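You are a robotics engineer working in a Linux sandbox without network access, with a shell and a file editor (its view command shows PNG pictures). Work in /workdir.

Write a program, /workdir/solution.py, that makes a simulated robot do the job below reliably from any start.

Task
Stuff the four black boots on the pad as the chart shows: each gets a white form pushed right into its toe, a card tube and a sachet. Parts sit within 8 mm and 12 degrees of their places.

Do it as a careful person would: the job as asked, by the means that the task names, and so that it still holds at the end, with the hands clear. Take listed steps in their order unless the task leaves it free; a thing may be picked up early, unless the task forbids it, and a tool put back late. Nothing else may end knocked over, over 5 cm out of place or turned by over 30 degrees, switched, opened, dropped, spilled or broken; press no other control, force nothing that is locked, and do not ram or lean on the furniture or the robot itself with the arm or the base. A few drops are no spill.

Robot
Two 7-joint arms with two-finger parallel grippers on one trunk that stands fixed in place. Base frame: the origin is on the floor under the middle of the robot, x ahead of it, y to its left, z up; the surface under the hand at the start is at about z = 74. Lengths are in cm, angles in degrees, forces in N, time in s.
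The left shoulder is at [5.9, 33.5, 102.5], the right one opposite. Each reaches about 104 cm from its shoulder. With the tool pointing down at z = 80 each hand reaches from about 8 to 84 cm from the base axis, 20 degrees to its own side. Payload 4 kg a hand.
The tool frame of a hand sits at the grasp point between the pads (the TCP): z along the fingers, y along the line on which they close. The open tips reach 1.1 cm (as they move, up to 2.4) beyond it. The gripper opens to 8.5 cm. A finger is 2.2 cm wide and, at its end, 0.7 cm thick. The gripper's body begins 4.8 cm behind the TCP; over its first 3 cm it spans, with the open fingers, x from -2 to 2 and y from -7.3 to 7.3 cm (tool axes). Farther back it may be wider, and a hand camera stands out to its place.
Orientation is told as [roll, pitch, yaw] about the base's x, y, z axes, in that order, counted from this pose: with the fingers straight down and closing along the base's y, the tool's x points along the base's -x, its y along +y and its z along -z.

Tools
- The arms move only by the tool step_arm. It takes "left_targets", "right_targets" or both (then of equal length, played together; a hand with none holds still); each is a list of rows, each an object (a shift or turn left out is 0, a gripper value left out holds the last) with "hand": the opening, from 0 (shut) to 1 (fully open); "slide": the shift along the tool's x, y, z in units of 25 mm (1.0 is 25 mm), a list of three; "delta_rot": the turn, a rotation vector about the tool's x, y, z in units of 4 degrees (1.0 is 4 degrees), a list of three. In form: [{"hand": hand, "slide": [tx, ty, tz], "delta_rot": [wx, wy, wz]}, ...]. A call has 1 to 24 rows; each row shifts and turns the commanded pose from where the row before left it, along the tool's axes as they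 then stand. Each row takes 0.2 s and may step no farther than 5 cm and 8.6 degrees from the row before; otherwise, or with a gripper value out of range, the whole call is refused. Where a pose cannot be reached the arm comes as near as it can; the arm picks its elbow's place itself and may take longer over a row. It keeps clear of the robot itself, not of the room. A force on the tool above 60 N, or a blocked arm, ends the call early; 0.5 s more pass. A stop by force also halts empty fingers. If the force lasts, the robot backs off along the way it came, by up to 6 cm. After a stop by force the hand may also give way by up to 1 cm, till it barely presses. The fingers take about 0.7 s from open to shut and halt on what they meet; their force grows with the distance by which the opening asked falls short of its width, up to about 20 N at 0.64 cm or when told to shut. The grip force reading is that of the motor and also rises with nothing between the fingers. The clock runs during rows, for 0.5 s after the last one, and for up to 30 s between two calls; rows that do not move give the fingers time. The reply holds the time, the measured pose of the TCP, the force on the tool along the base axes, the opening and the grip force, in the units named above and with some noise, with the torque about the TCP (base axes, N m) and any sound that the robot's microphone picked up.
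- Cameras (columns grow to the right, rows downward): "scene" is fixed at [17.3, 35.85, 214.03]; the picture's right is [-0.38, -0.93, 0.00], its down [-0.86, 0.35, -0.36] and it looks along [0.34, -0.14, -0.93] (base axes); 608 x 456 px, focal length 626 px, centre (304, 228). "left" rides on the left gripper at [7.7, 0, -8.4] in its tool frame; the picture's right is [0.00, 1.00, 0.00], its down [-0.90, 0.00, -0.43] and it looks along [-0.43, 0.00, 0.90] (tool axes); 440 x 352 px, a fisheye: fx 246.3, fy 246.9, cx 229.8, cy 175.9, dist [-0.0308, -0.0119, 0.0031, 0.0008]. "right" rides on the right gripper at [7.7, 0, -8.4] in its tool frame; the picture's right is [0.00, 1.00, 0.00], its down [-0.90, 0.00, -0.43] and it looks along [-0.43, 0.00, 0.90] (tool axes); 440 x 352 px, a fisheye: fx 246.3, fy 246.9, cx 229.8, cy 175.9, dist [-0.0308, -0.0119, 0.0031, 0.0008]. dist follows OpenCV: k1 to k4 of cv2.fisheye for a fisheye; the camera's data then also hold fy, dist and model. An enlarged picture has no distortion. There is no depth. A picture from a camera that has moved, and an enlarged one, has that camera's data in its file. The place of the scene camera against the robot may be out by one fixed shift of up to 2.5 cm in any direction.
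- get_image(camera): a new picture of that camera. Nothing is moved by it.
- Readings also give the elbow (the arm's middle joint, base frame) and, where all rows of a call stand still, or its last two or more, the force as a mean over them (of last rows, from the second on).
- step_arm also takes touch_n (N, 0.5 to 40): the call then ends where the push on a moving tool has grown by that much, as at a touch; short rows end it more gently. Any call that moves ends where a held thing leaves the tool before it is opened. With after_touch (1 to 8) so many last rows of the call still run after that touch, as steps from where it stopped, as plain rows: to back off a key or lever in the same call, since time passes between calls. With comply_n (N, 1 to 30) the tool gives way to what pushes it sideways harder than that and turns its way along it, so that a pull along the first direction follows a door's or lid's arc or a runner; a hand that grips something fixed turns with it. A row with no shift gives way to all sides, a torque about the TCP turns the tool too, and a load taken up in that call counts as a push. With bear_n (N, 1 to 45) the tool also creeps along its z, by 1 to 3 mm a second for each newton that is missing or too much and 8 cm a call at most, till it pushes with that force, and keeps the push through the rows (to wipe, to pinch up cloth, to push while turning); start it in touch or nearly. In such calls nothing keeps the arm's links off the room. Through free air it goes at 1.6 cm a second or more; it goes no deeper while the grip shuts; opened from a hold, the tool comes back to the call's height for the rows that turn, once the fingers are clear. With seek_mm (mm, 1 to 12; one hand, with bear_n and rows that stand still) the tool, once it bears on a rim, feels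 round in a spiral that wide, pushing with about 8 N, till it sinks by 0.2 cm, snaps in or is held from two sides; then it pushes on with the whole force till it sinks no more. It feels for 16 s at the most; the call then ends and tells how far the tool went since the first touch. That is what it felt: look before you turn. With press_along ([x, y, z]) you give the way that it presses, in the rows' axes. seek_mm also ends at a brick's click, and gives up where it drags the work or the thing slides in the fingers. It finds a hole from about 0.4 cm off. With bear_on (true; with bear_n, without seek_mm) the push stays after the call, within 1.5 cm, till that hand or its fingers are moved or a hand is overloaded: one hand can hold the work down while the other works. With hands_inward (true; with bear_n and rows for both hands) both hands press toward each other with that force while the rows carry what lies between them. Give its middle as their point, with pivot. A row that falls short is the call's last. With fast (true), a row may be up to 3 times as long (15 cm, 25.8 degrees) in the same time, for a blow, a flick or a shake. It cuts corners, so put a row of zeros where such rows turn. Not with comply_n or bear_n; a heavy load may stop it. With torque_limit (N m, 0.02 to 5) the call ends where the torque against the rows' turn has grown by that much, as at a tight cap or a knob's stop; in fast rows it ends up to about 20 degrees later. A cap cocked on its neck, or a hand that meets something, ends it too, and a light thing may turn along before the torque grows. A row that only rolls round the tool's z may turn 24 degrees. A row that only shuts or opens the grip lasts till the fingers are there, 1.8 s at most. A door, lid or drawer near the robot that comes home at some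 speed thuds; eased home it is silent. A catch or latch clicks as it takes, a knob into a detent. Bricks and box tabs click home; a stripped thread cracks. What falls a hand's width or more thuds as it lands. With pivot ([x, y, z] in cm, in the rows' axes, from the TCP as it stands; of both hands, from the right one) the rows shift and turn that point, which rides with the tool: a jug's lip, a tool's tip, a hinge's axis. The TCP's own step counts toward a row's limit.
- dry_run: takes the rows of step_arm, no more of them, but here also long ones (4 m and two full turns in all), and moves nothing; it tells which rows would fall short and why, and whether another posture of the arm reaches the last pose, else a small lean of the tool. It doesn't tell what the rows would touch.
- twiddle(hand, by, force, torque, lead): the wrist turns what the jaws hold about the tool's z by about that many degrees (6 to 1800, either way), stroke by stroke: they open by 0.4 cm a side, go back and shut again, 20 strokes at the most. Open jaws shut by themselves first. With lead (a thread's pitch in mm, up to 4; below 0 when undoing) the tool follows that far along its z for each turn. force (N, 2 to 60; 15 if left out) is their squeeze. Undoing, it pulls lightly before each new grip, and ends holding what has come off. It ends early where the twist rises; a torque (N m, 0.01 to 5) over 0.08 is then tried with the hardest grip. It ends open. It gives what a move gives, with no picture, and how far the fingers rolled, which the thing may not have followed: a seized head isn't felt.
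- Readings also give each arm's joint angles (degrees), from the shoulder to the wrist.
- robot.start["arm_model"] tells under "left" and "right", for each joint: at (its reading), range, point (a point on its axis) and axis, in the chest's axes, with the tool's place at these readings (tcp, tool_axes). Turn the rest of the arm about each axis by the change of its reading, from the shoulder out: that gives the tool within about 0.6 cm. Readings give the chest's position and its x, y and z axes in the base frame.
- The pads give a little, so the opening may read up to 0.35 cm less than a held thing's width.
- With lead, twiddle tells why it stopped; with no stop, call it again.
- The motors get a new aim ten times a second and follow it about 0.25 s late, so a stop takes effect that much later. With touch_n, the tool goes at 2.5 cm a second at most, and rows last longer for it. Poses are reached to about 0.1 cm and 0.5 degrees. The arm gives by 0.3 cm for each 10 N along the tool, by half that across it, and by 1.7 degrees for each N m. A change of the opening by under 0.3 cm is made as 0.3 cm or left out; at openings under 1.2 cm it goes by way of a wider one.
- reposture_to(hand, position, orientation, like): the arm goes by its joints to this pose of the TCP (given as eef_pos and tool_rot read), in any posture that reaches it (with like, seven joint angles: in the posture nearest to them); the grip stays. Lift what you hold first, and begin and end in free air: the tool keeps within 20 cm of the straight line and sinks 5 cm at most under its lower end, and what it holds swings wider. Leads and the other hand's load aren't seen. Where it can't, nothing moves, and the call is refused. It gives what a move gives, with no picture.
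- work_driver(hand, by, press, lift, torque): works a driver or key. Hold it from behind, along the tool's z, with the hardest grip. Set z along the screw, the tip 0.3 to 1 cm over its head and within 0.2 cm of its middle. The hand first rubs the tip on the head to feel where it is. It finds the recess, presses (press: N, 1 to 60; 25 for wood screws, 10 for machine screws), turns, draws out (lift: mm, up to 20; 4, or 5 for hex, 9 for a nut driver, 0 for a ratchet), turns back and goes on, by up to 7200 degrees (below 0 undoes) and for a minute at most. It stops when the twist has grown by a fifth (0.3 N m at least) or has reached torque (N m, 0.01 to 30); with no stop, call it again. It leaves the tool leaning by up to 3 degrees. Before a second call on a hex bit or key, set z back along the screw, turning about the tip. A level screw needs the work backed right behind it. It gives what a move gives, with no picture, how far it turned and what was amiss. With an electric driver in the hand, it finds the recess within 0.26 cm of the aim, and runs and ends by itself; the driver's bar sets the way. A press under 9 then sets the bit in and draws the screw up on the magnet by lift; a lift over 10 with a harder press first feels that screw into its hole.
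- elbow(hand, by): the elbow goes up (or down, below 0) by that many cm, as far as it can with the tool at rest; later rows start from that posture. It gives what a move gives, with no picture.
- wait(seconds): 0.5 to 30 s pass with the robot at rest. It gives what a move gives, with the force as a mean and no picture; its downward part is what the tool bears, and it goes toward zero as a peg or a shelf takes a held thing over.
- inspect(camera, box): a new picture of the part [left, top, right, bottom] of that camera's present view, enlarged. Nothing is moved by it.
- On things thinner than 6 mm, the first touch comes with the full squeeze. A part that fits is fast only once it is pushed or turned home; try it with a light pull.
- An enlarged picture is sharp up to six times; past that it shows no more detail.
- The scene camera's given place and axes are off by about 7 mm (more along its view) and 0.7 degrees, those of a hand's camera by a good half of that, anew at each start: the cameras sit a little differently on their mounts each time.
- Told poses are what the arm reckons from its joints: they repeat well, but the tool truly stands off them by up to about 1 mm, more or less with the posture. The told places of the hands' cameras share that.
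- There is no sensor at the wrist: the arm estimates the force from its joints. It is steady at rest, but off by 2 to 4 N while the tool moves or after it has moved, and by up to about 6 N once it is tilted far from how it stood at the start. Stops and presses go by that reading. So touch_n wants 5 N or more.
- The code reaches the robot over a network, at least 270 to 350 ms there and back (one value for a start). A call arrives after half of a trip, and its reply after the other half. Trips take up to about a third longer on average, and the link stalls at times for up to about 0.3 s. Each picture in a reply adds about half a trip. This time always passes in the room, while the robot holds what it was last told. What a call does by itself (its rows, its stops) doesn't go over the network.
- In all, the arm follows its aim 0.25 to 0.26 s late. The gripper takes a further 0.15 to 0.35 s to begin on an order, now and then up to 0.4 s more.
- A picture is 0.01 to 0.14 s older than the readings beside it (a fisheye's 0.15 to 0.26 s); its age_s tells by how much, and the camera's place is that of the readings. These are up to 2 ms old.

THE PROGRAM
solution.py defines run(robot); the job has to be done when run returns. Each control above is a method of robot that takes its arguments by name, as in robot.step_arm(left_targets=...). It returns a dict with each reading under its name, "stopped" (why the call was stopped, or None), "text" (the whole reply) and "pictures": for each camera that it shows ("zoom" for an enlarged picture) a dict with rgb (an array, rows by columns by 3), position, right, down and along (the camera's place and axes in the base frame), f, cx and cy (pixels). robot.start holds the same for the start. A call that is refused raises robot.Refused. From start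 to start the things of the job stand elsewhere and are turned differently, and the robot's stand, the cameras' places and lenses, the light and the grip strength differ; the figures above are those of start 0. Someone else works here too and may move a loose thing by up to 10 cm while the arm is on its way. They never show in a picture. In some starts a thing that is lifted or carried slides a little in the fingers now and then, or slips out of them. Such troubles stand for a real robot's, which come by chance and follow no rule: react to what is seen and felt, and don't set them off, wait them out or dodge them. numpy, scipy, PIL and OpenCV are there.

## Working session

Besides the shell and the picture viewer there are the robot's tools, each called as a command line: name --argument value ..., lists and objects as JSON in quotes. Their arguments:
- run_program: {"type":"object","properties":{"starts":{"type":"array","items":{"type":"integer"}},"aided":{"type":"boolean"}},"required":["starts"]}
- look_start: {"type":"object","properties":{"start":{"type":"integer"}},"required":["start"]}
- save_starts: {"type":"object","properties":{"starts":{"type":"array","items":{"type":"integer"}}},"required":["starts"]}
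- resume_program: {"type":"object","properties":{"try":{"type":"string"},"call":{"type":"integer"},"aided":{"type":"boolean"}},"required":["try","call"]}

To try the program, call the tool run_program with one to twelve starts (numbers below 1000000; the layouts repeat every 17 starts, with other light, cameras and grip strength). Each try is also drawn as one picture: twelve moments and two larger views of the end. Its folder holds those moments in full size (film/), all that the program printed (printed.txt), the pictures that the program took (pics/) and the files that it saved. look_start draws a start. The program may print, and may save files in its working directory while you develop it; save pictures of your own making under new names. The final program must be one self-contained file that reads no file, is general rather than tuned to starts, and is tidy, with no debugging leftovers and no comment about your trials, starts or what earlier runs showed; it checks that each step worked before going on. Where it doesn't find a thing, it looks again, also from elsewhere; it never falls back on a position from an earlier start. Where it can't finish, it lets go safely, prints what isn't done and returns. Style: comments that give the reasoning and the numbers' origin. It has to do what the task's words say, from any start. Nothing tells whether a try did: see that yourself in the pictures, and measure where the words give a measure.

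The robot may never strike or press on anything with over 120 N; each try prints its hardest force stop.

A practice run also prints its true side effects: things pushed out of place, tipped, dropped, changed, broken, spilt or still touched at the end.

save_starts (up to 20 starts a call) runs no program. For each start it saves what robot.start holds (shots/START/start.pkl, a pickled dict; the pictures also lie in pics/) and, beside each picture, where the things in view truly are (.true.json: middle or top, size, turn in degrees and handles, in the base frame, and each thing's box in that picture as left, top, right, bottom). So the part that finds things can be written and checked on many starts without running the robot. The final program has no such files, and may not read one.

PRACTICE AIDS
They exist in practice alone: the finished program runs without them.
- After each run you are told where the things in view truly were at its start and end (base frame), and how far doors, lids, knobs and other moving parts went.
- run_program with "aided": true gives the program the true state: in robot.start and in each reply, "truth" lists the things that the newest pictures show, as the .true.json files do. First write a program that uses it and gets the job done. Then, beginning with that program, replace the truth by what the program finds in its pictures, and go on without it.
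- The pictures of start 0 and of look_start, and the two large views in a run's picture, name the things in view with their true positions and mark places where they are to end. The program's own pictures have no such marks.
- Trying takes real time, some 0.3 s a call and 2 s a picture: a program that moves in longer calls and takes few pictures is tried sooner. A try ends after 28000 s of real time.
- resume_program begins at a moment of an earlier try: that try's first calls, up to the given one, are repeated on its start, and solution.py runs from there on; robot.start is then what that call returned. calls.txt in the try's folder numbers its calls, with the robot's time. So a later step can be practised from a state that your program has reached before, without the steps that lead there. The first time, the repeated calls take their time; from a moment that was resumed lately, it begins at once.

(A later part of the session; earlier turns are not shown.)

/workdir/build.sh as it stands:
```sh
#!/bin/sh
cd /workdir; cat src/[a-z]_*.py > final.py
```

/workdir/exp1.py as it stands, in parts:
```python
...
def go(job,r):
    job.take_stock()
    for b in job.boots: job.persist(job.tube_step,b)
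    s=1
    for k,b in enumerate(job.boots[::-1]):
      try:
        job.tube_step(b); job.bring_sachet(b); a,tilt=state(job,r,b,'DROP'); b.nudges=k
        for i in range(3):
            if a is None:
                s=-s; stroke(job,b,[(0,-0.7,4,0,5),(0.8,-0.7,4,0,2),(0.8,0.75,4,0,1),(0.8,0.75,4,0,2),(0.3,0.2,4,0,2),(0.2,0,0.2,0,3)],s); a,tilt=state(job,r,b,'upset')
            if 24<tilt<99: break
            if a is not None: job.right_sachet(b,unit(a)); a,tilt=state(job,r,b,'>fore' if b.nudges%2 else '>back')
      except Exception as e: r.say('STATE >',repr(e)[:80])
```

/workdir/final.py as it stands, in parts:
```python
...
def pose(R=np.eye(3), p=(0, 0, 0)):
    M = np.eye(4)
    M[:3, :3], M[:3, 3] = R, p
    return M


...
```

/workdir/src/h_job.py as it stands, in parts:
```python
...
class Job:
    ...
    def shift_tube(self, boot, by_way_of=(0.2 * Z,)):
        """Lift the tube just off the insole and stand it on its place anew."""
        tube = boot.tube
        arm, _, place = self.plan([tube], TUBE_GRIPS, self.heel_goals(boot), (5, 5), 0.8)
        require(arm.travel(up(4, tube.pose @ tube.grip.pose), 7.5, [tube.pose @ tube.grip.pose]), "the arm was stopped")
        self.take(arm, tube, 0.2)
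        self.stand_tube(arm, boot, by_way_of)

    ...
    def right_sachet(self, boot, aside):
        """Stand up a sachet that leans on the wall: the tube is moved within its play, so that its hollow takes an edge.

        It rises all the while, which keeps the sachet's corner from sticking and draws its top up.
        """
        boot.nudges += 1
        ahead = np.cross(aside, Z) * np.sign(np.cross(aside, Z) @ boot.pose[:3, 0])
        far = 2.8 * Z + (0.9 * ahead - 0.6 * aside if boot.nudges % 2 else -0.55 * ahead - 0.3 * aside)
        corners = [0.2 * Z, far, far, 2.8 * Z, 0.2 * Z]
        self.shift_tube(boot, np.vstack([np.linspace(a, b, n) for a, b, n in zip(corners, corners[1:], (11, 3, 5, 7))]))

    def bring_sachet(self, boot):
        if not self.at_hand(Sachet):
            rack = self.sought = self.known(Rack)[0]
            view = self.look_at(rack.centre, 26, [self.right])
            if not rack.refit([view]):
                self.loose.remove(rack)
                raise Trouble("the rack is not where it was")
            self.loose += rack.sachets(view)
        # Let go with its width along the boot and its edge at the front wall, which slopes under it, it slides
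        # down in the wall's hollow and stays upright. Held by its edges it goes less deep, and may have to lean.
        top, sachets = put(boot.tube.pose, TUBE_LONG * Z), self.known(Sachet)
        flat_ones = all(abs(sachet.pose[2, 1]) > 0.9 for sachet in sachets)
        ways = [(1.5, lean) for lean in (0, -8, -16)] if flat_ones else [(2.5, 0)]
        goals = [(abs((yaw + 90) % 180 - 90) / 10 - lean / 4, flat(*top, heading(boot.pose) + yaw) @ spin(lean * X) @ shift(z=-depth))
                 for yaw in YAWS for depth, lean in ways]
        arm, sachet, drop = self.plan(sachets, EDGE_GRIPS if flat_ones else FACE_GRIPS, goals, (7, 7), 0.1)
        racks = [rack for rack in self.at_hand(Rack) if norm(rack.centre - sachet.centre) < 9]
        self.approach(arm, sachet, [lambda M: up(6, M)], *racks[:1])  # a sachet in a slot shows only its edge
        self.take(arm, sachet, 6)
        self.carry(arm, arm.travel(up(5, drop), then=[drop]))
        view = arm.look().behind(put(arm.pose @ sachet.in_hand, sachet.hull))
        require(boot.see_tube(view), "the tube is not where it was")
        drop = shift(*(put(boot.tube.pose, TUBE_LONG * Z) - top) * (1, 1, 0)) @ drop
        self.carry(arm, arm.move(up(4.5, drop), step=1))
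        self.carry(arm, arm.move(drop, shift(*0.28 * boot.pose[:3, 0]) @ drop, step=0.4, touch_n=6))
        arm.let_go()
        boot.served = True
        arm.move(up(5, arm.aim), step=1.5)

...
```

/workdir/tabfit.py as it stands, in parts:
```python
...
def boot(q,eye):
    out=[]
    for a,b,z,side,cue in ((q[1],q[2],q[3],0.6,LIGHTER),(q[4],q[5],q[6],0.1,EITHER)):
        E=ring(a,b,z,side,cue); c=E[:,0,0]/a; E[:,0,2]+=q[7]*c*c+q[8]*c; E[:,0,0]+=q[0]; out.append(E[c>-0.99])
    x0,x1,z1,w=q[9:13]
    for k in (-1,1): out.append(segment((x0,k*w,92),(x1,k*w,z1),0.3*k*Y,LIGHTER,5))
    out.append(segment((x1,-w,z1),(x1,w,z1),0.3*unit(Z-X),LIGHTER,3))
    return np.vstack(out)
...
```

```bash
cd /workdir && grep -h STATE runs/026*/log.txt | cut -d' ' -f3- | awk '/^DROP/{printf "\n"}{printf "%s | ",$0}' | sed 's/ T0\.[0-3]//g'; echo; python t28.py 'runs/026*' | tr -s ' '
```

```text
DROP 29/0.7 t8 (0.5 -0.3) y1 | upset 32/1.0 t14 (0.6 -0.6) y-3 | >fore 15/1.1 t1 (0.5 -0.0) y-3 | upset 39/1.2 t10 (0.6 0.6) y-6 | >back 40/1.5 t19 (-0.1 -0.8) y-8 | >fore 38/1.4 t15 (0.3 0.7) y-7 | 
DROP 23/0.9 t10 (0.6 0.2) y2 | >back 20/0.3 t1 (0.1 -0.3) y4 | upset 20/1.0 t14 (0.7 0.3) y1 | >fore 21/1.1 t15 (0.4 0.4) y1 | >back 24/0.3 t1 (-0.0 -0.1) y2 | 
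DROP 14/0.2 t2 (0.8 -0.0) y1 | upset 33/1.2 t13 (0.5 0.5) y4 | >fore 36/1.2 t13 (0.4 -0.4) y-3 | >back 43/1.4 t20 (0.4 0.8) y-12 | >fore 14/1.1 t2 (0.3 -0.1) y-14 | 
DROP 15/1.2 | upset 47/1.5 | >back 44/1.4 | >fore 42/1.4 | >back 21/0.2 | 
DROP 14/0.9 t2 (0.7 0.2) y1 | upset 37/1.5 t19 (0.4 -0.6) y-2 | >fore 29/1.2 t12 (0.4 0.7) y-2 | >back 30/1.2 t13 (-0.2 -0.4) y-2 | >fore 30/1.2 t14 (0.4 0.7) y2 | 
DROP 11/0.9 t2 (0.3 0.1) y-2 | upset 30/1.1 t13 (0.3 0.6) y0 | >back 12/0.2 t1 (-0.1 0.2) y3 | upset 30/1.3 t13 (0.3 -0.5) y9 | >fore 14/0.3 t2 (0.5 0.2) y10 | upset 30/0.9 t12 (0.4 0.6) y13 | >back 38/1.5 t16 (0.5 -0.5) y21 | 
DROP 27/1.1 t12 (0.5 0.6) y-1 | >fore 17/0.1 t1 (0.4 0.1) y1 | upset 16/0.0 t1 (0.4 0.1) y0 | upset 32/1.4 t16 (0.2 0.7) y1 | >back 16/0.1 t1 (-0.1 -0.0) y3 | 
DROP 19/0.1 | upset 32/0.8 | >back 18/0.2 | upset 38/1.4 | >fore 19/-0.2 | upset 15/0.6 | 
DROP 12/0.3 t2 (0.6 0.0) y-1 | upset 13/-0.1 t1 (0.5 0.1) y-3 | upset 29/1.3 t15 (0.4 0.7) y-2 | >fore 11/0.3 t1 (0.4 0.0) y-1 | upset 35/1.4 t18 (0.2 -0.8) y-2 | >back 13/0.3 t1 (0.1 0.1) y-3 | 
DROP 11/0.2 t2 (0.7 0.1) y0 | upset 34/1.3 t12 (0.3 0.8) y7 | >back 32/1.4 t14 (0.1 -0.6) y5 | >fore 37/1.4 t14 (0.1 0.8) y5 | >back 35/1.3 t16 (-0.0 -0.5) y8 | 
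DROP 17/0.1 t2 (0.5 -0.0) y-1 | upset 18/0.3 t2 (0.5 -0.1) y0 | upset 30/1.3 t14 (0.4 0.5) y0 | >fore 17/0.2 t2 (0.4 0.0) y-4 | upset 42/1.5 t19 (0.1 -0.8) y-7 | >back 32/1.3 t15 (0.2 0.6) y-12 | 
DROP 15/0.5 t2 (0.6 -0.2) y0 | upset 13/0.6 t2 (0.4 -0.2) y0 | upset 17/0.6 t2 (0.5 -0.2) y0 | upset 13/0.6 t2 (0.3 -0.1) y-1 | 
DROP 12/1.2 t2 (0.8 -0.0) y0 | upset 15/0.3 t1 (0.6 0.0) y-1 | upset 12/0.4 t2 (0.7 0.0) y-2 | upset 15/0.2 t1 (0.4 -0.0) y-3 | 
DROP 21/0.2 t2 (0.6 -0.1) y-1 | upset 39/1.4 t22 (0.1 0.6) y4 | >back 26/0.2 t1 (-0.0 -0.2) y9 | upset 40/1.1 t11 (0.4 -0.5) y7 | >fore 24/0.3 t2 (0.4 -0.2) y8 | upset 34/1.5 t22 (0.1 0.5) y8 | >back 32/1.3 t21 (0.2 0.5) y8 | 
DROP 16/0.3 t2 (0.8 -0.0) y0 | upset 37/1.1 t15 (-0.0 -0.4) y-2 T0.5 | >fore 16/0.1 t2 (0.5 -0.1) y7 | upset 20/0.2 t2 (0.6 -0.1) y8 | upset 41/1.4 t15 (0.1 -0.7) y7 | >back 34/1.2 t18 (-0.1 0.6) y4 | 
DROP 15/0.4 | upset 32/0.9 | >back 14/1.2 | upset 16/0.7 | upset 49/1.4 | >fore 44/1.4 | 
26.101 164 r rel [0.27 0.28] t 0 -> 30/0.7 [ 0.3 -0.2] 8
26.101 257 l rel [ 0.53 -0.08] t 0 -> 23/0.9 [0.1 0.4] 10
26.101 333 l rel [ 0.29 -0.03] t 0 -> 14/0.2 [ 0.4 -0.1] 2
26.101 409 l rel - t - -> 15/1.2
26.24 165 r rel [ 0.67 -0.22] t 2 -> 14/0.9 [0.4 0. ] 2
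26.24 241 r rel [ 0.45 -0.09] t 1 -> 12/0.9 [-0.2 -0.1] 2
26.24 349 l rel [0.46 0.01] t 1 -> 27/1.1 [0.1 0.6] 12
26.24 425 l rel - t - -> 19/0.1
26.26 164 r rel [0.37 0.04] t 2 -> 13/0.3 [0.4 0.2] 2
26.26 255 r rel [0.22 0.02] t 1 -> 11/1.2 [0.3 0.1] 2
26.26 336 l rel [0.46 0.02] t 0 -> 17/0.1 [ 0.3 -0. ] 2
26.26 427 l rel [ 0.45 -0.04] t 0 -> 15/0.5 [ 0.4 -0.1] 2
26.30 188 r rel [0.27 0.03] t 0 -> 12/1.2 [0.4 0. ] 2
26.30 253 l rel [0.51 0.01] t 0 -> 21/0.2 [ 0.3 -0.1] 2
26.30 357 l rel [ 0.36 -0.16] t 1 -> 16/0.3 [ 0.5 -0.1] 2
26.30 449 l rel - t - -> 15/0.4
```

```bash
cd /workdir && python - <<'E'
f='src/h_job.py'; s=open(f).read()
i=s.index('        far = 2.8 * Z'); j=s.index('    def bring_sachet(')
s=s[:i]+'''        corners = [0.15 * Z, 0.95 * ahead + 2.8 * Z, 1.15 * ahead + 0.15 * Z, 0.4 * ahead + 0.15 * Z,
                   -0.15 * ahead + 2.8 * Z, -0.35 * ahead + 0.15 * Z, 0.15 * Z]
        self.shift_tube(boot, np.vstack([np.linspace(a, b, 10) for a, b in zip(corners, corners[1:])]))

'''+s[j:]
s=s.replace("0.28 * boot.pose[:3, 0]","0.14 * boot.pose[:3, 0]")
open(f,'w').write(s)
s=open('exp1.py').read().replace("'>fore' if b.nudges%2 else '>back'","'>'"); open('exp1.py','w').write(s)
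E
./build.sh; python -c "import exp1"
```

```text
(no output)
```

run_program --starts '[101,24,26]' --aided true

```text
start 101: the program ran to its end; ended at 937 s after 491 calls; force stops 0; side effects: none; picture: runs/027_start101/film.png
truly, at the start (base frame, cm): marked boot pad middle [64.7, 21.0, 74.2], turned -90.0 degrees; left black boot middle [64.6, 39.2, 84.2], turned 0.0 degrees; right black boot middle [64.6, 28.0, 84.2], turned 0.0 degrees; left black boot middle [64.6, 14.0, 84.2], turned 0.0 degrees; right black boot middle [64.6, 2.8, 84.2], turned 0.0 degrees; white shoe form middle [51.0, 51.2, 78.9], turned 1.0 degrees; card tube middle [65.9, -13.8, 82.0], turned -68.0 degrees; silica gel sachet middle [49.3, -11.7, 77.1], turned -85.0 degrees; white shoe form middle [50.9, 65.6, 78.9], turned -4.0 degrees; card tube middle [60.5, -30.2, 82.0], turned 170.0 degrees; silica gel sachet middle [49.9, -18.8, 77.1], turned -85.0 degrees; white shoe form middle [74.1, 52.2, 78.9], turned -7.0 degrees; card tube middle [78.8, -11.1, 82.0], turned 14.0 degrees; silica gel sachet middle [54.2, -11.2, 77.1], turned -85.0 degrees; white shoe form middle [68.8, 63.2, 78.9], turned 1.0 degrees; card tube middle [87.8, -24.0, 82.0], turned 34.0 degrees
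truly, at the end (base frame, cm): marked boot pad middle [64.6, 21.0, 74.2], turned -90.0 degrees; left black boot middle [64.5, 39.2, 84.2], turned 0.0 degrees; right black boot middle [64.5, 28.0, 84.2], turned 0.0 degrees; left black boot middle [64.5, 14.0, 84.2], turned 0.0 degrees; right black boot middle [64.5, 2.9, 84.2], turned 0.0 degrees; white shoe form middle [51.0, 51.2, 78.9], turned 1.0 degrees; card tube middle [56.5, 39.3, 85.7], turned -75.0 degrees; white shoe form middle [50.9, 65.6, 78.9], turned -4.0 degrees; card tube middle [57.5, 14.8, 86.7], turned -164.0 degrees; white shoe form middle [74.1, 52.2, 78.9], turned -7.0 degrees; card tube middle [56.5, 27.9, 85.7], turned -2.0 degrees; white shoe form middle [68.8, 63.2, 78.9], turned 1.0 degrees; card tube middle [56.4, 2.8, 85.7], turned 6.0 degrees; silica gel sachet middle [56.5, 39.6, 80.3], turned -2.0 degrees; left sole middle [62.4, -55.9, 76.7], turned 0.0 degrees
cpu 52 calls 491 t 935.0

start 24: the program ran to its end; ended at 1024 s after 539 calls; force stops 0; side effects: none; picture: runs/027_start24/film.png
truly, at the start (base frame, cm): marked boot pad middle [59.5, 17.1, 74.2], turned -90.0 degrees; left black boot middle [59.3, 35.3, 84.2], turned 0.0 degrees; right black boot middle [59.4, 24.2, 84.2], turned 0.0 degrees; left black boot middle [59.5, 10.1, 84.2], turned 0.0 degrees; right black boot middle [59.6, -1.0, 84.2], turned 0.0 degrees; white shoe form middle [51.3, 48.3, 78.9], turned 1.0 degrees; card tube middle [72.6, -15.3, 82.0], turned -163.0 degrees; silica gel sachet middle [48.0, -18.3, 77.1], turned -76.0 degrees; white shoe form middle [52.1, 58.5, 78.9], turned -7.0 degrees; card tube middle [63.0, -28.2, 82.0], turned -94.0 degrees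; silica gel sachet middle [49.8, -25.2, 77.1], turned -76.0 degrees; white shoe form middle [71.7, 47.2, 78.9], turned 0.0 degrees; card tube middle [83.2, -11.9, 82.0], turned 82.0 degrees; silica gel sachet middle [52.8, -17.0, 77.1], turned -76.0 degrees; white shoe form middle [72.8, 61.0, 78.9], turned 6.0 degrees; card tube middle [82.4, -20.7, 82.0], turned -158.0 degrees
truly, at the end (base frame, cm): marked boot pad middle [59.5, 17.1, 74.2], turned -90.0 degrees; left black boot middle [59.3, 35.3, 84.2], turned 0.0 degrees; right black boot middle [59.4, 24.1, 84.2], turned 0.0 degrees; left black boot middle [59.5, 10.1, 84.2], turned 0.0 degrees; right black boot middle [59.6, -1.1, 84.2], turned 0.0 degrees; white shoe form middle [51.3, 48.3, 78.9], turned 1.0 degrees; card tube middle [51.3, 35.5, 85.7], turned -165.0 degrees; white shoe form middle [52.1, 58.5, 78.9], turned -7.0 degrees; card tube middle [51.4, 24.0, 85.7], turned -105.0 degrees; white shoe form middle [71.7, 47.2, 78.9], turned 0.0 degrees; card tube middle [51.3, 10.2, 85.7], turned 7.0 degrees; white shoe form middle [72.8, 61.0, 78.9], turned 6.0 degrees; card tube middle [51.6, -1.2, 85.7], turned 172.0 degrees; silica gel sachet middle [51.3, 35.5, 80.3], turned 0.0 degrees; left sole middle [62.5, -60.9, 76.7], turned 0.0 degrees
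cpu 54 calls 539 t 1022.2

start 26: the program ran to its end; ended at 962 s after 513 calls; force stops 0; side effects: none; picture: runs/027_start26/film.png
truly, at the start (base frame, cm): marked boot pad middle [53.9, 21.8, 74.2], turned -87.0 degrees; left black boot middle [52.9, 39.9, 84.2], turned 3.0 degrees; right black boot middle [53.5, 28.8, 84.2], turned 3.0 degrees; left black boot middle [54.1, 14.8, 84.2], turned 3.0 degrees; right black boot middle [54.6, 3.6, 84.2], turned 3.0 degrees; white shoe form middle [46.7, 53.0, 78.9], turned -1.0 degrees; card tube middle [66.6, -11.9, 82.0], turned -79.0 degrees; silica gel sachet middle [42.0, -13.1, 77.1], turned -60.0 degrees; white shoe form middle [46.1, 67.1, 78.9], turned 2.0 degrees; card tube middle [63.4, -23.3, 82.0], turned 99.0 degrees; silica gel sachet middle [45.5, -19.3, 77.1], turned -60.0 degrees; white shoe form middle [68.4, 53.7, 78.9], turned 1.0 degrees; card tube middle [77.6, -4.5, 82.0], turned 178.0 degrees; silica gel sachet middle [46.3, -10.6, 77.1], turned -60.0 degrees; white shoe form middle [66.4, 68.1, 78.9], turned 24.0 degrees; card tube middle [81.2, -13.4, 82.0], turned -50.0 degrees
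truly, at the end (base frame, cm): marked boot pad middle [53.9, 21.8, 74.2], turned -87.0 degrees; left black boot middle [52.9, 39.9, 84.2], turned 3.0 degrees; right black boot middle [53.4, 28.8, 84.2], turned 3.0 degrees; left black boot middle [54.1, 14.7, 84.2], turned 3.0 degrees; right black boot middle [54.6, 3.6, 84.2], turned 3.0 degrees; white shoe form middle [46.7, 53.0, 78.9], turned -1.0 degrees; card tube middle [44.8, 39.7, 85.7], turned -93.0 degrees; white shoe form middle [46.1, 67.1, 78.9], turned 2.0 degrees; card tube middle [46.2, 14.5, 85.7], turned 108.0 degrees; silica gel sachet middle [44.8, 39.5, 80.3], turned 176.0 degrees; white shoe form middle [68.4, 53.7, 78.9], turned 1.0 degrees; card tube middle [45.4, 28.4, 85.7], turned 168.0 degrees; white shoe form middle [66.4, 68.1, 78.9], turned 24.0 degrees; card tube middle [46.5, 3.1, 85.7], turned -71.0 degrees; left sole middle [57.4, -55.9, 76.7], turned 0.0 degrees; sole rest middle [57.2, -50.0, 75.1], turned -90.0 degrees
cpu 52 calls 513 t 960.3
```

```bash
cd /workdir && grep -h STATE runs/027*/log.txt | cut -d' ' -f3- | awk '/^DROP/{printf "\n"}{printf "%s | ",$0}' | sed 's/ T0\.[0-3]//g; s/upset/u/g'; echo; python t28.py 'runs/027*' | tr -s ' '
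```

```text
DROP 14/1.1 t1 (0.4 -0.1) y2 | u 34/1.3 t15 (0.5 -0.8) y4 | > 38/1.3 t20 (-0.0 0.4) y6 | > 13/0.9 t1 (0.2 -0.2) y-2 | u 41/1.4 t16 (0.7 0.7) y-7 T0.5 | > 14/1.1 t1 (0.3 0.1) y-10 | 
DROP 19/0.2 t2 (0.7 -0.3) y0 | u 18/0.9 t15 (0.8 0.1) y0 | > AttributeError("'NoneType' object has no attribute 'pose'") | 
DROP 15/0.2 t2 (0.6 0.0) y1 | u 39/1.2 t14 (0.3 -0.5) y-3 | > 14/0.3 t1 (0.2 -0.2) y-8 | u 44/1.4 t21 (0.4 0.5) y-9 | > 15/0.3 t1 (0.2 -0.1) y-5 | u 41/1.2 t11 (0.5 -0.6) y-4 | > 16/0.3 t1 (0.1 -0.1) y1 | 
DROP 16/0.3 | u 15/0.5 T0.4 | u 42/1.2 | > 23/0.3 | u 44/1.2 | > 17/0.1 | 
DROP 28/0.8 t8 (0.6 -0.2) y0 | > 13/1.1 t1 (0.3 0.1) y2 | u 31/1.3 t12 (0.7 -0.5) y6 T0.4 | > 12/0.9 t1 (0.4 -0.0) y7 | u 33/1.1 t16 (0.2 0.6) y9 | > 14/0.4 t1 (0.3 -0.0) y7 | 
DROP 13/1.1 t2 (0.8 0.0) y1 | u 13/1.4 t2 (0.5 0.1) y-1 | u 32/1.2 t13 (0.4 0.6) y-1 | > 12/1.0 t2 (0.3 0.0) y-8 | u 11/1.1 t2 (0.4 0.0) y-7 | 
DROP 19/0.1 t2 (0.6 -0.0) y0 | u 31/1.4 t15 (0.5 0.6) y2 T0.4 | > 17/0.1 t1 (0.2 -0.0) y-3 | u 46/1.5 t19 (-0.0 -0.8) y-7 | > 22/0.3 t1 (0.2 -0.1) y-2 | u 32/1.4 t20 (0.3 0.6) y-1 | > 30/1.4 t20 (0.1 0.6) y-2 | 
DROP 19/0.3 | u 43/1.5 | > 15/0.3 | u 40/1.4 | > 14/0.3 | u 42/1.5 | > 15/0.2 | 
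DROP 15/0.3 t2 (0.5 -0.2) y0 | u 12/0.4 t2 (0.5 -0.1) y0 | u 20/0.2 t2 (0.6 -0.1) y0 T0.6 | u 14/0.4 t2 (0.5 -0.2) y2 | 
DROP 10/0.2 t2 (0.6 0.1) y0 | u 36/1.3 t13 (0.2 0.7) y7 | > 12/0.6 t1 (0.2 0.3) y-7 | u 35/1.5 t20 (0.2 -0.6) y-7 | > 11/1.2 t1 (0.1 0.0) y-8 | u 31/1.2 t10 (0.8 0.7) y-20 | > 32/1.4 t18 (0.0 -0.4) y-28 | 
DROP 17/0.2 t2 (0.6 -0.0) y0 | u 40/1.5 t21 (0.2 -0.7) y-4 | > 39/1.4 t18 (0.2 -0.7) y0 | > 17/0.3 t1 (0.1 0.1) y-1 | u 35/1.4 t12 (0.2 0.7) y-1 | > 18/0.2 t1 (0.2 0.1) y0 | 
DROP 15/0.5 t2 (0.7 0.1) y1 | u 36/1.3 t15 (0.4 -0.4) y-3 | > 13/0.5 t1 (0.1 -0.0) y-6 | u 13/0.4 t2 (0.4 -0.0) y-9 | u 32/1.2 t11 (0.6 -0.6) y-6 | > 15/0.7 t1 (0.1 -0.1) y-7 | 
27.101 163 r rel [0.07 0.09] t 1 -> 14/1.1 [0.2 0. ] 1
27.101 259 l rel [ 0.36 -0.02] t 1 -> 19/0.2 [ 0.3 -0.1] 2
27.101 306 l rel [ 0.17 -0.08] t 1 -> 15/0.2 [ 0.3 -0.1] 2
27.101 413 l rel - t - -> 16/0.3
27.24 164 r rel [ 0.44 -0.09] t 2 -> 27/0.8 [ 0.3 -0.3] 8
27.24 257 r rel [ 0.42 -0.09] t 0 -> 13/1.1 [ 0.4 -0.1] 2
27.24 338 l rel [ 0.41 -0.11] t 1 -> 18/0.1 [0.4 0. ] 2
27.24 446 l rel - t - -> 19/0.3
27.26 166 r rel [ 0.2 -0.05] t 0 -> 15/0.3 [ 0.3 -0. ] 2
27.26 229 r rel [ 0.01 -0.03] t 1 -> 10/0.2 [ 0.1 -0. ] 2
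27.26 341 l rel [0.27 0.04] t 0 -> 17/0.2 [ 0.4 -0. ] 2
27.26 435 l rel [ 0.44 -0.09] t 0 -> 15/0.5 [ 0.5 -0.1] 2
```

```bash
cd /workdir; ls; wc -l src/*.py; cat build.sh; cat stub.py; cat rec.py
```

```text
__pycache__
aided.py
ba.py
build.sh
cl.npz
dev.py
drops.py
ds.py
exp1.py
fallback1.py
final.py
formS.npy
formfit.py
formfit2.py
formfit3.py
formfit4.py
formp.npy
geo.py
grid.py
lay.py
lib.py
mont.py
moved.py
pics
plan1.py
plan2.py
plan3.py
plan4.py
reach.py
rec.py
rect.py
rect2.py
ribs.npy
runs
sdf.npy
shapefit.py
shots
sift.pkl
solution.py
src
src_old17
start0
stub.py
t.py
t1.py
t10.py
t11.py
t12.py
t13.py
t14.py
t15.py
t16.py
t17.py
t18.py
t19.py
t2.py
t20.py
t21.py
t22.py
t23.py
t24.py
t25.py
t26.py
t27.py
t28.py
t3.py
t4.py
t5.py
t6.py
t7.py
t8.py
t9.py
tabfit.py
v
vis.py
zooms.pkl
zs.py
    5 src/a_a_doc.py
  113 src/a_base.py
  186 src/b_arm.py
  309 src/d_view.py
  119 src/e_shapes.py
  194 src/f_things.py
   52 src/g_grips.py
  481 src/h_job.py
 1459 total
#!/bin/sh
cd /workdir; cat src/[a-z]_*.py > final.py
import sys; sys.path.insert(0,'/workdir')
from rec import drive
def run(robot): drive(robot)
"""dev only: wraps the robot, keeps every picture with its truth and readings, logs to log.txt"""
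import pickle, numpy as np, traceback, time, sys
class Rec:
    def __init__(s,robot):
        s._r=robot; s.start=robot.start; s.Refused=robot.Refused; s.log=[]; s.n=0; s.tag=''; s.last=robot.start; s.truth=robot.start.get('truth'); s.f=open('log.txt','w')
    def say(s,*a): print(f'[{s.n}]',*a,file=s.f,flush=True)
    def __getattr__(s,name):
        f=getattr(s._r,name)
        def call(**kw):
            s.n+=1
            try: r=f(**kw)
            except s.Refused as e: s.say(f'{name} REFUSED {e}'); raise
            fr=sys._getframe(1); names=[]
            while fr:
                if fr.f_code.co_filename.endswith('final.py') and fr.f_code.co_name not in ('look','run','look_at','<listcomp>','move','travel','finds_way','follow','persist'): names.append(fr.f_code.co_name)
                fr=fr.f_back
            tag='.'.join(names[::-1][-2:]) or s.tag
            if name=='reposture_to': s.say('reposture', s.last[kw['hand']+'_joint angles'],r[kw['hand']+'_joint angles'])
            if 'left_eef_pos' in r: s.last=r
            if r.get('stopped'): s.say(f'{tag} stopped: {r["stopped"][:90]}')
            if name=='dry_run' and 'short' in r['text']: s.say(f'{tag} dry: {r["text"][:160]}')
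            if 'text' in r and name!='dry_run':
                extra=[l for l in r['text'].split('\n') if 'times; it has' not in l and not l.startswith(('t:','head pan','left_','right_','chest','left joints','right joints','taken','every row','stopped'))]
                if extra: s.say(f'{tag} said: {extra}')
            e=dict(n=s.n,name=name,tag=tag,kw={k:v for k,v in kw.items() if 'targets' not in k},read={k:v for k,v in s.last.items() if k not in('pictures','text','truth','arm_model')},truth=r.get('truth') if r.get('pictures') else None,pics=r.get('pictures'))
            if e['truth']: s.truth=e['truth']
            s.log.append(e); return r
        return call
    def dump(s,**kw): pickle.dump(dict(start=s.start,log=s.log,**kw),open('rec.pkl','wb'))
def drive(robot,fn=None):
    import final as F
    np.set_printoptions(suppress=True,precision=2,linewidth=200)
    r=Rec(robot); t=time.process_time()
    def both(*a): print(f'[{r.n}]',*a); r.say('PRINT',*a)
    F.print=both
    def near(thing):
        name={'boot':'black boot','rack':'none'}.get(thing.name,thing.name); c=F.put(thing.pose,{'boot':(0,0,84),'form':(0,0,4.9)}.get(thing.name,thing.middle))
        T=[x for x in r.truth or [] if name in x['name']]
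        if not T: return ''
        x=min(T,key=lambda x:F.norm(c-x['centre'])); return f"err {(c-x['centre'])[:2]} yaw {x['yaw']} tilt {x['tilt']}"
    def wrap(cls,name,after):
        f=getattr(cls,name)
        def g(self,*a,**k):
            out=f(self,*a,**k); after(self,out,*a); return out
        setattr(cls,name,g)
    wrap(F.Thing,'refit',lambda s,o,*a: sys._getframe(2).f_code.co_name not in('spot','inspect') and r.say('refit',s.name,f'{s.score:.2f}',s.centre,round(F.heading(s.pose),1),near(s)))
    wrap(F.Boot,'sharpen',lambda s,o,*a: r.say('boot',f'{s.score:.2f}',s.centre,round(F.heading(s.pose),1),near(s)))
    wrap(F.Boot,'tongue',lambda s,o,*a: r.say('tongue',o and round(o,2),round(s.step)))
    wrap(F.Boot,'see_tube',lambda b,o,v: r.say('tube_in',f'{b.tube_score:.2f}',o and (F.inv(b.pose@F.HEEL)@b.tube.pose)[:3,3],o and near(b.tube)))
    wrap(F.Boot,'sachet_lean',lambda b,o,v: r.say('sachet_lean','%.0f %.2f'%b.seam)); wrap(F.Boot,'has_sachet',lambda b,o,v: r.say('has_sachet',o,f'{b.same:.2f}'))
    wrap(F.Job,'shift_tube',lambda s,o,b,*a: r.say('SHIFTED',len(a)))
    wrap(F.Job,'on_mark',lambda s,o,b: o or r.say('PUTBACK'))
    wrap(F.Job,'check_hold',lambda s,o,arm,*a: r.say('hold',f'{arm.load.score:.2f}',F.put(arm.load.in_hand,arm.load.middle),'gap',arm.gap,near(type(arm.load)(arm.pose@arm.load.in_hand)),'boot',s.seen))
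    wrap(F.Job,'take',lambda s,o,arm,th,*a: r.say('took',th.name,arm.side,'gap',arm.gap,'tilt',round(np.degrees(np.arccos(min(1,-arm.pose[2,2]))))))
    wrap(F.Job,'rummage',lambda s,o,*a: r.say('rummage',a[0],*[f'{x.name}{x.centre.round(1)}{x.score:.2f}{x.pose[2,:3]}' for x in o]))
    wrap(F.Job,'take_stock',lambda s,o: r.say('stock',*[f'{x.name}{x.centre[:2].round()}{x.score:.2f}' for x in s.boots+s.loose]))
    job=F.Job(r)
    try: fn(job,r) if fn else job.run()
    except Exception: print(traceback.format_exc()[-900:])
    finally:
        try: judge(r,F)
        except Exception: r.say(traceback.format_exc()[-600:])
        r.dump(cal={a.side:a.calibration for a in job.arms}); print('cpu',round(time.process_time()-t),'calls',r.n,'t',r.last['t'])

def judge(r,F):
    T=r.get_image(camera='scene').get('truth')
    if not T: return
    B0=[t for t in r.start['truth'] if 'black boot' in t['name']]
    for b,b0 in zip([t for t in T if 'black boot' in t['name']],B0):
        B=F.flat(*b['centre'][:2],0,b['yaw']); out=f"JUDGE boot {F.norm(np.subtract(b['centre'],b0['centre'])):.1f} {b['yaw']-b0['yaw']:.0f}"
        for name,at in (('form',(3.9,0,81.4)),('tube',(-8,0,85.85)),('sachet',(-8,0,80.4))):
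            c=[(F.put(F.inv(B),t['centre'])-at,t) for t in T if name in t['name']]; d,t=min(c,key=lambda x:F.norm(x[0]))
            out+=f" | {name} "+(f"{d.round(1)} t{t['tilt']}" if F.norm(d)<6 else '-')
        r.say(out)

def resumed(robot,run,fn):
    """dev: continue from a moment of an earlier run, with its calibration; the boots come from the truth"""
    import ds,final as F
    R=ds.load(run)
    class P:
        def __getattr__(s,n): return getattr(robot,n)
    p=P(); p.start={**R['start'],**{k:v for k,v in robot.start.items() if k!='truth'}}
    if 'left_eef_pos' not in robot.start: p.start.update(robot.wait(seconds=0.5)); p.start['truth']=R['start']['truth']
    def go(job,r):
        for a in job.arms: a.calibration=R['cal'][a.side]
        job.boots=[F.Boot(F.flat(*t['centre'][:2],0,t['yaw'])) for t in R['start']['truth'] if 'black boot' in t['name']]
        x,y,_=job.boots[0].pose[:3,3]-job.boots[3].pose[:3,3]
        job.pad=F.flat(*np.mean([b.pose[:3,3] for b in job.boots],0),np.degrees(np.arctan2(-x,y)))
        for b in job.boots: b.mark=b.pose
        job.working=min(job.arms,key=lambda a:abs(a.pose[1,3]))
        fn(job,r)
    drive(p,go)
```

```bash
cd /workdir; cat src/a_a_doc.py src/a_base.py src/b_arm.py
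```

```text
"""Stuff four boots: a form into each toe, a card tube on each heel, a sachet down each tube.

Everything is found in the hand cameras' pictures, by fitting the things' outlines to the edges there. Each step
looks, acts on what it sees and looks again, until the look shows that it is done. Units: cm, degrees, N.
"""
import contextlib
import copy
import itertools
from typing import NamedTuple

import cv2
import numpy as np
from scipy.interpolate import PchipInterpolator
from scipy.ndimage import gaussian_filter, map_coordinates
from scipy.optimize import least_squares
from scipy.spatial.transform import Rotation

TABLE = 74.0
X, Y, Z = np.eye(3)
YAWS = sorted(range(-165, 181, 15), key=abs)  # the least turn comes first and so wins a tie


class Trouble(Exception):
    """A step did not work out."""


class Lost(Trouble):
    """A step cannot be done, so trying again is of no use."""


def require(condition, complaint):
    if not condition:
        raise Trouble(complaint)


def first(choice):
    return choice[0]


# ---------------------------------------------------------------- poses (4 x 4, cm)

def pose(R=np.eye(3), p=(0, 0, 0)):
    M = np.eye(4)
    M[:3, :3], M[:3, 3] = R, p
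    return M


def shift(x=0.0, y=0.0, z=0.0):
    return pose(p=(x, y, z))


def spin(rotvec):
    """A turn by a rotation vector in degrees."""
    return pose(Rotation.from_rotvec(rotvec, degrees=True).as_matrix())


def flat(x, y, z, yaw):
    return shift(x, y, z) @ spin(yaw * Z)


def turn_of(M):
    return Rotation.from_matrix(M[:3, :3]).as_rotvec(degrees=True)


def heading(M):
    return np.degrees(np.arctan2(M[1, 0], M[0, 0]))


def inv(M):
    return np.linalg.inv(M)


def put(M, points):
    return np.asarray(points, float) @ M[:3, :3].T + M[:3, 3]


def norm(v):
    return np.linalg.norm(v, axis=-1)


def unit(v):
    return v / (norm(v)[..., None] + 1e-12)


def dot(a, b):
    return (a * b).sum(-1)


def cos(deg):
    return np.cos(np.radians(deg))


def sin(deg):
    return np.sin(np.radians(deg))


def blend(A, B, s):
    M = A @ spin(s * turn_of(inv(A) @ B))
    M[:3, 3] = (1 - s) * A[:3, 3] + s * B[:3, 3]
    return M


def subdivide(poses, step, angle):
    """The poses after the first, with more between them so that no stride exceeds step and angle."""
    out = []
    for A, B in zip(poses, poses[1:]):
        D = inv(A) @ B
        n = max(1, int(np.ceil(max(norm(D[:3, 3]) / step, norm(turn_of(D)) / angle))))
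        out += [blend(A, B, (i + 1) / n) for i in range(n)]
    return out


DOWN = spin(180 * Y)  # the tool at roll = pitch = yaw = 0; its camera is then on the robot's side


def pointing(azimuth, tilt):
    """The tool tilted from straight down toward the azimuth, the camera on its upper side."""
    return spin(azimuth * Z) @ spin(-tilt * Y) @ spin(180 * Z) @ DOWN


# ---------------------------------------------------------------- the hand and the room

OPEN = 8.5
CLEAR = 96.5  # carrying height of the lowest point: the boots' pull tabs end at 94.1


def tip_reach(gap):
    """How far the fingertips stand beyond the TCP: they swing on 5.7 cm links, 2.4 cm when shut."""
    return 2.4 - 5.68 + np.sqrt(5.7 ** 2 - (gap / 2 - 0.61) ** 2)


def hand_points(gap):
    """Points on the hand's outline in the tool frame, measured in pictures of the gripper."""
    g, r = gap / 2, tip_reach(gap)
    knee = 6.35 + 0.22 * g
    finger = [(1.1, g + 0.65, r), (1.1, g + 1.3, r - 1.1), (1.1, g + 1.3, r - 3.7), (1.95, g + 2.9, r - 4.7),
              (1.4, knee, -6.6), (2.0, 4.2, -8.5), (3.0, 3.0, -14)]
    lines = [finger, [(1.1, g, r), (1.1, g, r - 3.7), (2.0, 1.0, -4.8), (2.0, 0, -4.8)]]
    points = [np.linspace(a, b, 5) * (sx, sy, 1) for line in lines for a, b in zip(line, line[1:])
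              for sx in (-1, 1) for sy in (-1, 1)]
    points.append(list(itertools.product((-5.7, 4.5, 7, 9.7), (-2, 0, 2), (-7, -9.5, -12))))  # camera and its mount
    points.append([(5 * cos(a), 5 * sin(a), z) for a in range(0, 360, 45) for z in range(-36, -14, 3)])  # wrist
    return np.vstack(points)


def clearance(poses, points, columns):
    """Least distance of points that ride on the poses from the table and from upright columns (x, y, radius, top)."""
    P = np.vstack([put(M, points) for M in poses])
    least = P[:, 2].min() - TABLE
    P = P[P[:, 2] < 104]
    if len(P):
        C = columns[((columns[:, :2] > P[:, :2].min(0) - 8) & (columns[:, :2] < P[:, :2].max(0) + 8)).all(1)]
        aside = np.hypot(P[:, None, 0] - C[:, 0], P[:, None, 1] - C[:, 1]) - C[:, 2]
        least = np.maximum(aside, P[:, None, 2] - C[:, 3]).min(initial=least)
    return least


# ---------------------------------------------------------------- an arm

UPPER, FORE, WRIST = 42.1, 31.45, 31.0  # link lengths, from the arm model


class Arm:
    def __init__(self, robot, side):
        self.robot, self.side = robot, side
        joint = np.array(robot.start["arm_model"][side]["point"]) + robot.start["chest position"]
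        self.shoulder = np.r_[joint[0, :2], joint[1, 2]]
        self.note(robot.start)
        self.aim = self.pose  # rows count from the commanded pose, so it is tracked here
        self.outward = 1 if side == "left" else -1
        self.calibration = ()
        self.load = self.view = None

    def note(self, reply):
        read = lambda name: reply[f"{self.side}_{name}"]
        R = Rotation.from_euler("xyz", read("tool_rot"), degrees=True).as_matrix()
        self.pose = pose(R, read("eef_pos")) @ DOWN
        self.gap, self.force = read("finger_gap"), np.array(read("ft_force"))
        self.stopped = reply["stopped"]

    def look(self):
        self.view = View(self.robot.get_image(camera=self.side)["pictures"][self.side], self.gap, *self.calibration)
        return self.view

    def zoom(self, point):
        """The last view again, enlarged 5.5 times round a point."""
        u, v = self.view.project(point).round().astype(int).tolist()
        reply = self.robot.inspect(camera=self.side, box=[u - 40, v - 32, u + 40, v + 32])
        return View(reply["pictures"]["zoom"], self.gap, *self.calibration)

    def slack(self, poses, roll=True):
        """Degrees to spare at the tightest joint for each pose, with the elbow swung up to 45 degrees aside."""
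        M = np.asarray(poses)[..., None, :, :]
        t = M[..., :3, 2]
        v = M[..., :3, 3] - WRIST * t - self.shoulder
        d, e = norm(v), unit(v)
        angle = lambda c: np.degrees(np.arccos(np.clip(c, -1, 1)))
        lift = angle((UPPER ** 2 + d ** 2 - FORE ** 2) / (2 * UPPER * d))[..., None]
        up = unit(Z - e * e[..., 2:])
        swing = np.arange(-45, 46, 15)[:, None]
        upper = cos(lift) * e + sin(lift) * (cos(swing) * up + sin(swing) * np.cross(e, up))
        fore = unit(v - UPPER * upper)
        bend = angle((d ** 2 - UPPER ** 2 - FORE ** 2) / (2 * UPPER * FORE))
        # Joint 4 ends at 145 and loses its grip on the distance near 0, joint 6 ends at 117, joint 7 at 175.
        spare = np.minimum(np.minimum(bend - 20, 141 - bend), 113 - angle(dot(fore, t)))
        spare = np.where(d > UPPER + FORE, -20 - d + UPPER + FORE, spare)
        if roll:
            hinge = unit(np.cross(fore, t))
            hinge *= np.where(dot(hinge, np.cross(upper, fore)) < 0, -1, 1)[..., None]
            spare = np.minimum(spare, 168 - angle(-dot(hinge, M[..., :3, 1])))
        return (spare - 0.1 * abs(swing[:, 0])).max(-1)

    def rows(self, poses):
        steps = [inv(A) @ B for A, B in zip([self.aim] + poses, poses)]
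        return [{"slide": list(D[:3, 3] / 2.5), "delta_rot": list(turn_of(D) / 4)} for D in steps]

    def move(self, *goals, step=4.0, angle=7.5, gap=None, **options):
        """Go through the goals in straight lines; False if the move was stopped."""
        poses = subdivide([self.aim, *goals], step, angle)
        for i in range(0, len(poses), 24):
            part = poses[i:i + 24]
            rows = self.rows(part)
            if gap is not None:
                rows[0]["hand"] = min(1.0, gap / OPEN)
            self.note(self.robot.step_arm(**{f"{self.side}_targets": rows}, **options))
            short = norm(self.pose[:3, 3] - part[-1][:3, 3]) > 1.5
            if self.stopped or short:
                self.aim = self.pose
                return False
            self.aim = blend(part[-1], self.pose, 0.3)  # bleeds off any error in the tracked aim
        return True

    def grip(self, gap):
        self.note(self.robot.step_arm(**{f"{self.side}_targets": [{"hand": min(1.0, gap / OPEN)}]}))

    def let_go(self, gap=None):
        self.grip(gap or self.load.grip.release)
        self.load = None

    def would_reach(self, poses):
        keep = np.unique(np.linspace(0, len(poses) - 1, 24).round().astype(int))
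        try:
            reply = self.robot.dry_run(**{f"{self.side}_targets": self.rows([poses[i] for i in keep])})
        except self.robot.Refused:
            return False
        return "fall short" not in reply["text"]

    def within_reach(self, M):
        """The pose, slid toward or away from the shoulder by as little as brings it within reach."""
        out = unit((M[:3, 3] - WRIST * M[:3, 2] - self.shoulder) * (1, 1, 0))
        tries = np.repeat(M[None], 61, 0)
        tries[:, :3, 3] += np.array(sorted(range(-40, 21), key=abs))[:, None] * out
        return tries[np.argmax(self.slack(tries, roll=False) >= 0)]

    def route(self, A, B, body, extra_turn=0):
        """Up from A till the body is above everything, across, and down to B."""
        raised = lambda M: shift(z=max(0, CLEAR - put(M, body)[:, 2].min())) @ M
        axis = np.cross(A[:3, 2], B[:3, 2])
        swing = unit(axis) * np.degrees(np.arctan2(norm(axis), A[:3, 2] @ B[:3, 2]))
        twist = turn_of(inv(spin(swing) @ A) @ B)[2]
        twist -= extra_turn * np.sign(twist)
        a, b = raised(A)[:3, 3], raised(B)[:3, 3]
        n = int(max(norm(b - a) / 4, np.hypot(norm(swing), twist) / 7.5)) + 2
        across = [raised(pose((spin(s * swing) @ A @ spin(s * twist * Z))[:3, :3], a + s * (b - a)))
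                  for s in np.linspace(0, 1, n)]
        rise, sink = subdivide([A, across[0]], 3, 7.5), subdivide([across[-1], B], 3, 7.5)
        # The doubled corners let the arm, which follows late, catch up before it turns.
        return [self.within_reach(M) for M in rise + across + across[-1:] + sink[:-1]] + [B]

    def unwind(self, goal):
        """Go by the joints to high above the goal, into a posture with the shoulder and the wrist unwound."""
        high = lambda M: self.within_reach(shift(z=max(0, 117 - M[2, 3])) @ M)  # it may sink by 5 and swing a load of 16
        self.move(high(self.aim))
        M = high(goal)
        angles = Rotation.from_matrix((M @ inv(DOWN))[:3, :3]).as_euler("xyz", degrees=True)
        try:
            self.note(self.robot.reposture_to(hand=self.side, position=list(M[:3, 3]), orientation=list(angles),
                                              like=[0, 30, 0, 80, 0, 70, 0]))
        except self.robot.Refused:
            pass
        self.aim = self.pose

    def finds_way(self, goal, gap=None, then=()):
        """A way over the top of everything to a posture from which the poses in then are in reach too, or None."""
        body = hand_points(self.gap if gap is None else gap)
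        if self.load:
            body = np.vstack([body, put(self.load.in_hand, self.load.hull)])
        for attempt, extra_turn in enumerate((0, 360, 0, 360)):
            if attempt == 2:
                self.unwind(goal)
            way = self.route(self.aim, goal, body, extra_turn)
            if self.would_reach(way + subdivide([goal, *then], 3, 7.5)):
                return way

    def follow(self, way, gap=None):
        return self.move(*way, step=4.6, angle=8.2, gap=gap)  # a row may be 5 cm and 8.6 degrees long

    def travel(self, goal, gap=None, then=()):
        way = self.finds_way(goal, gap, then)
        require(way, f"the {self.side} arm finds no way to {goal[:3, 3].round()}")
        return self.follow(way, gap)

    def park(self):
        self.travel(shift(36, 58 * self.outward, 112) @ pointing(40 * self.outward, 10), None if self.load else OPEN)
```

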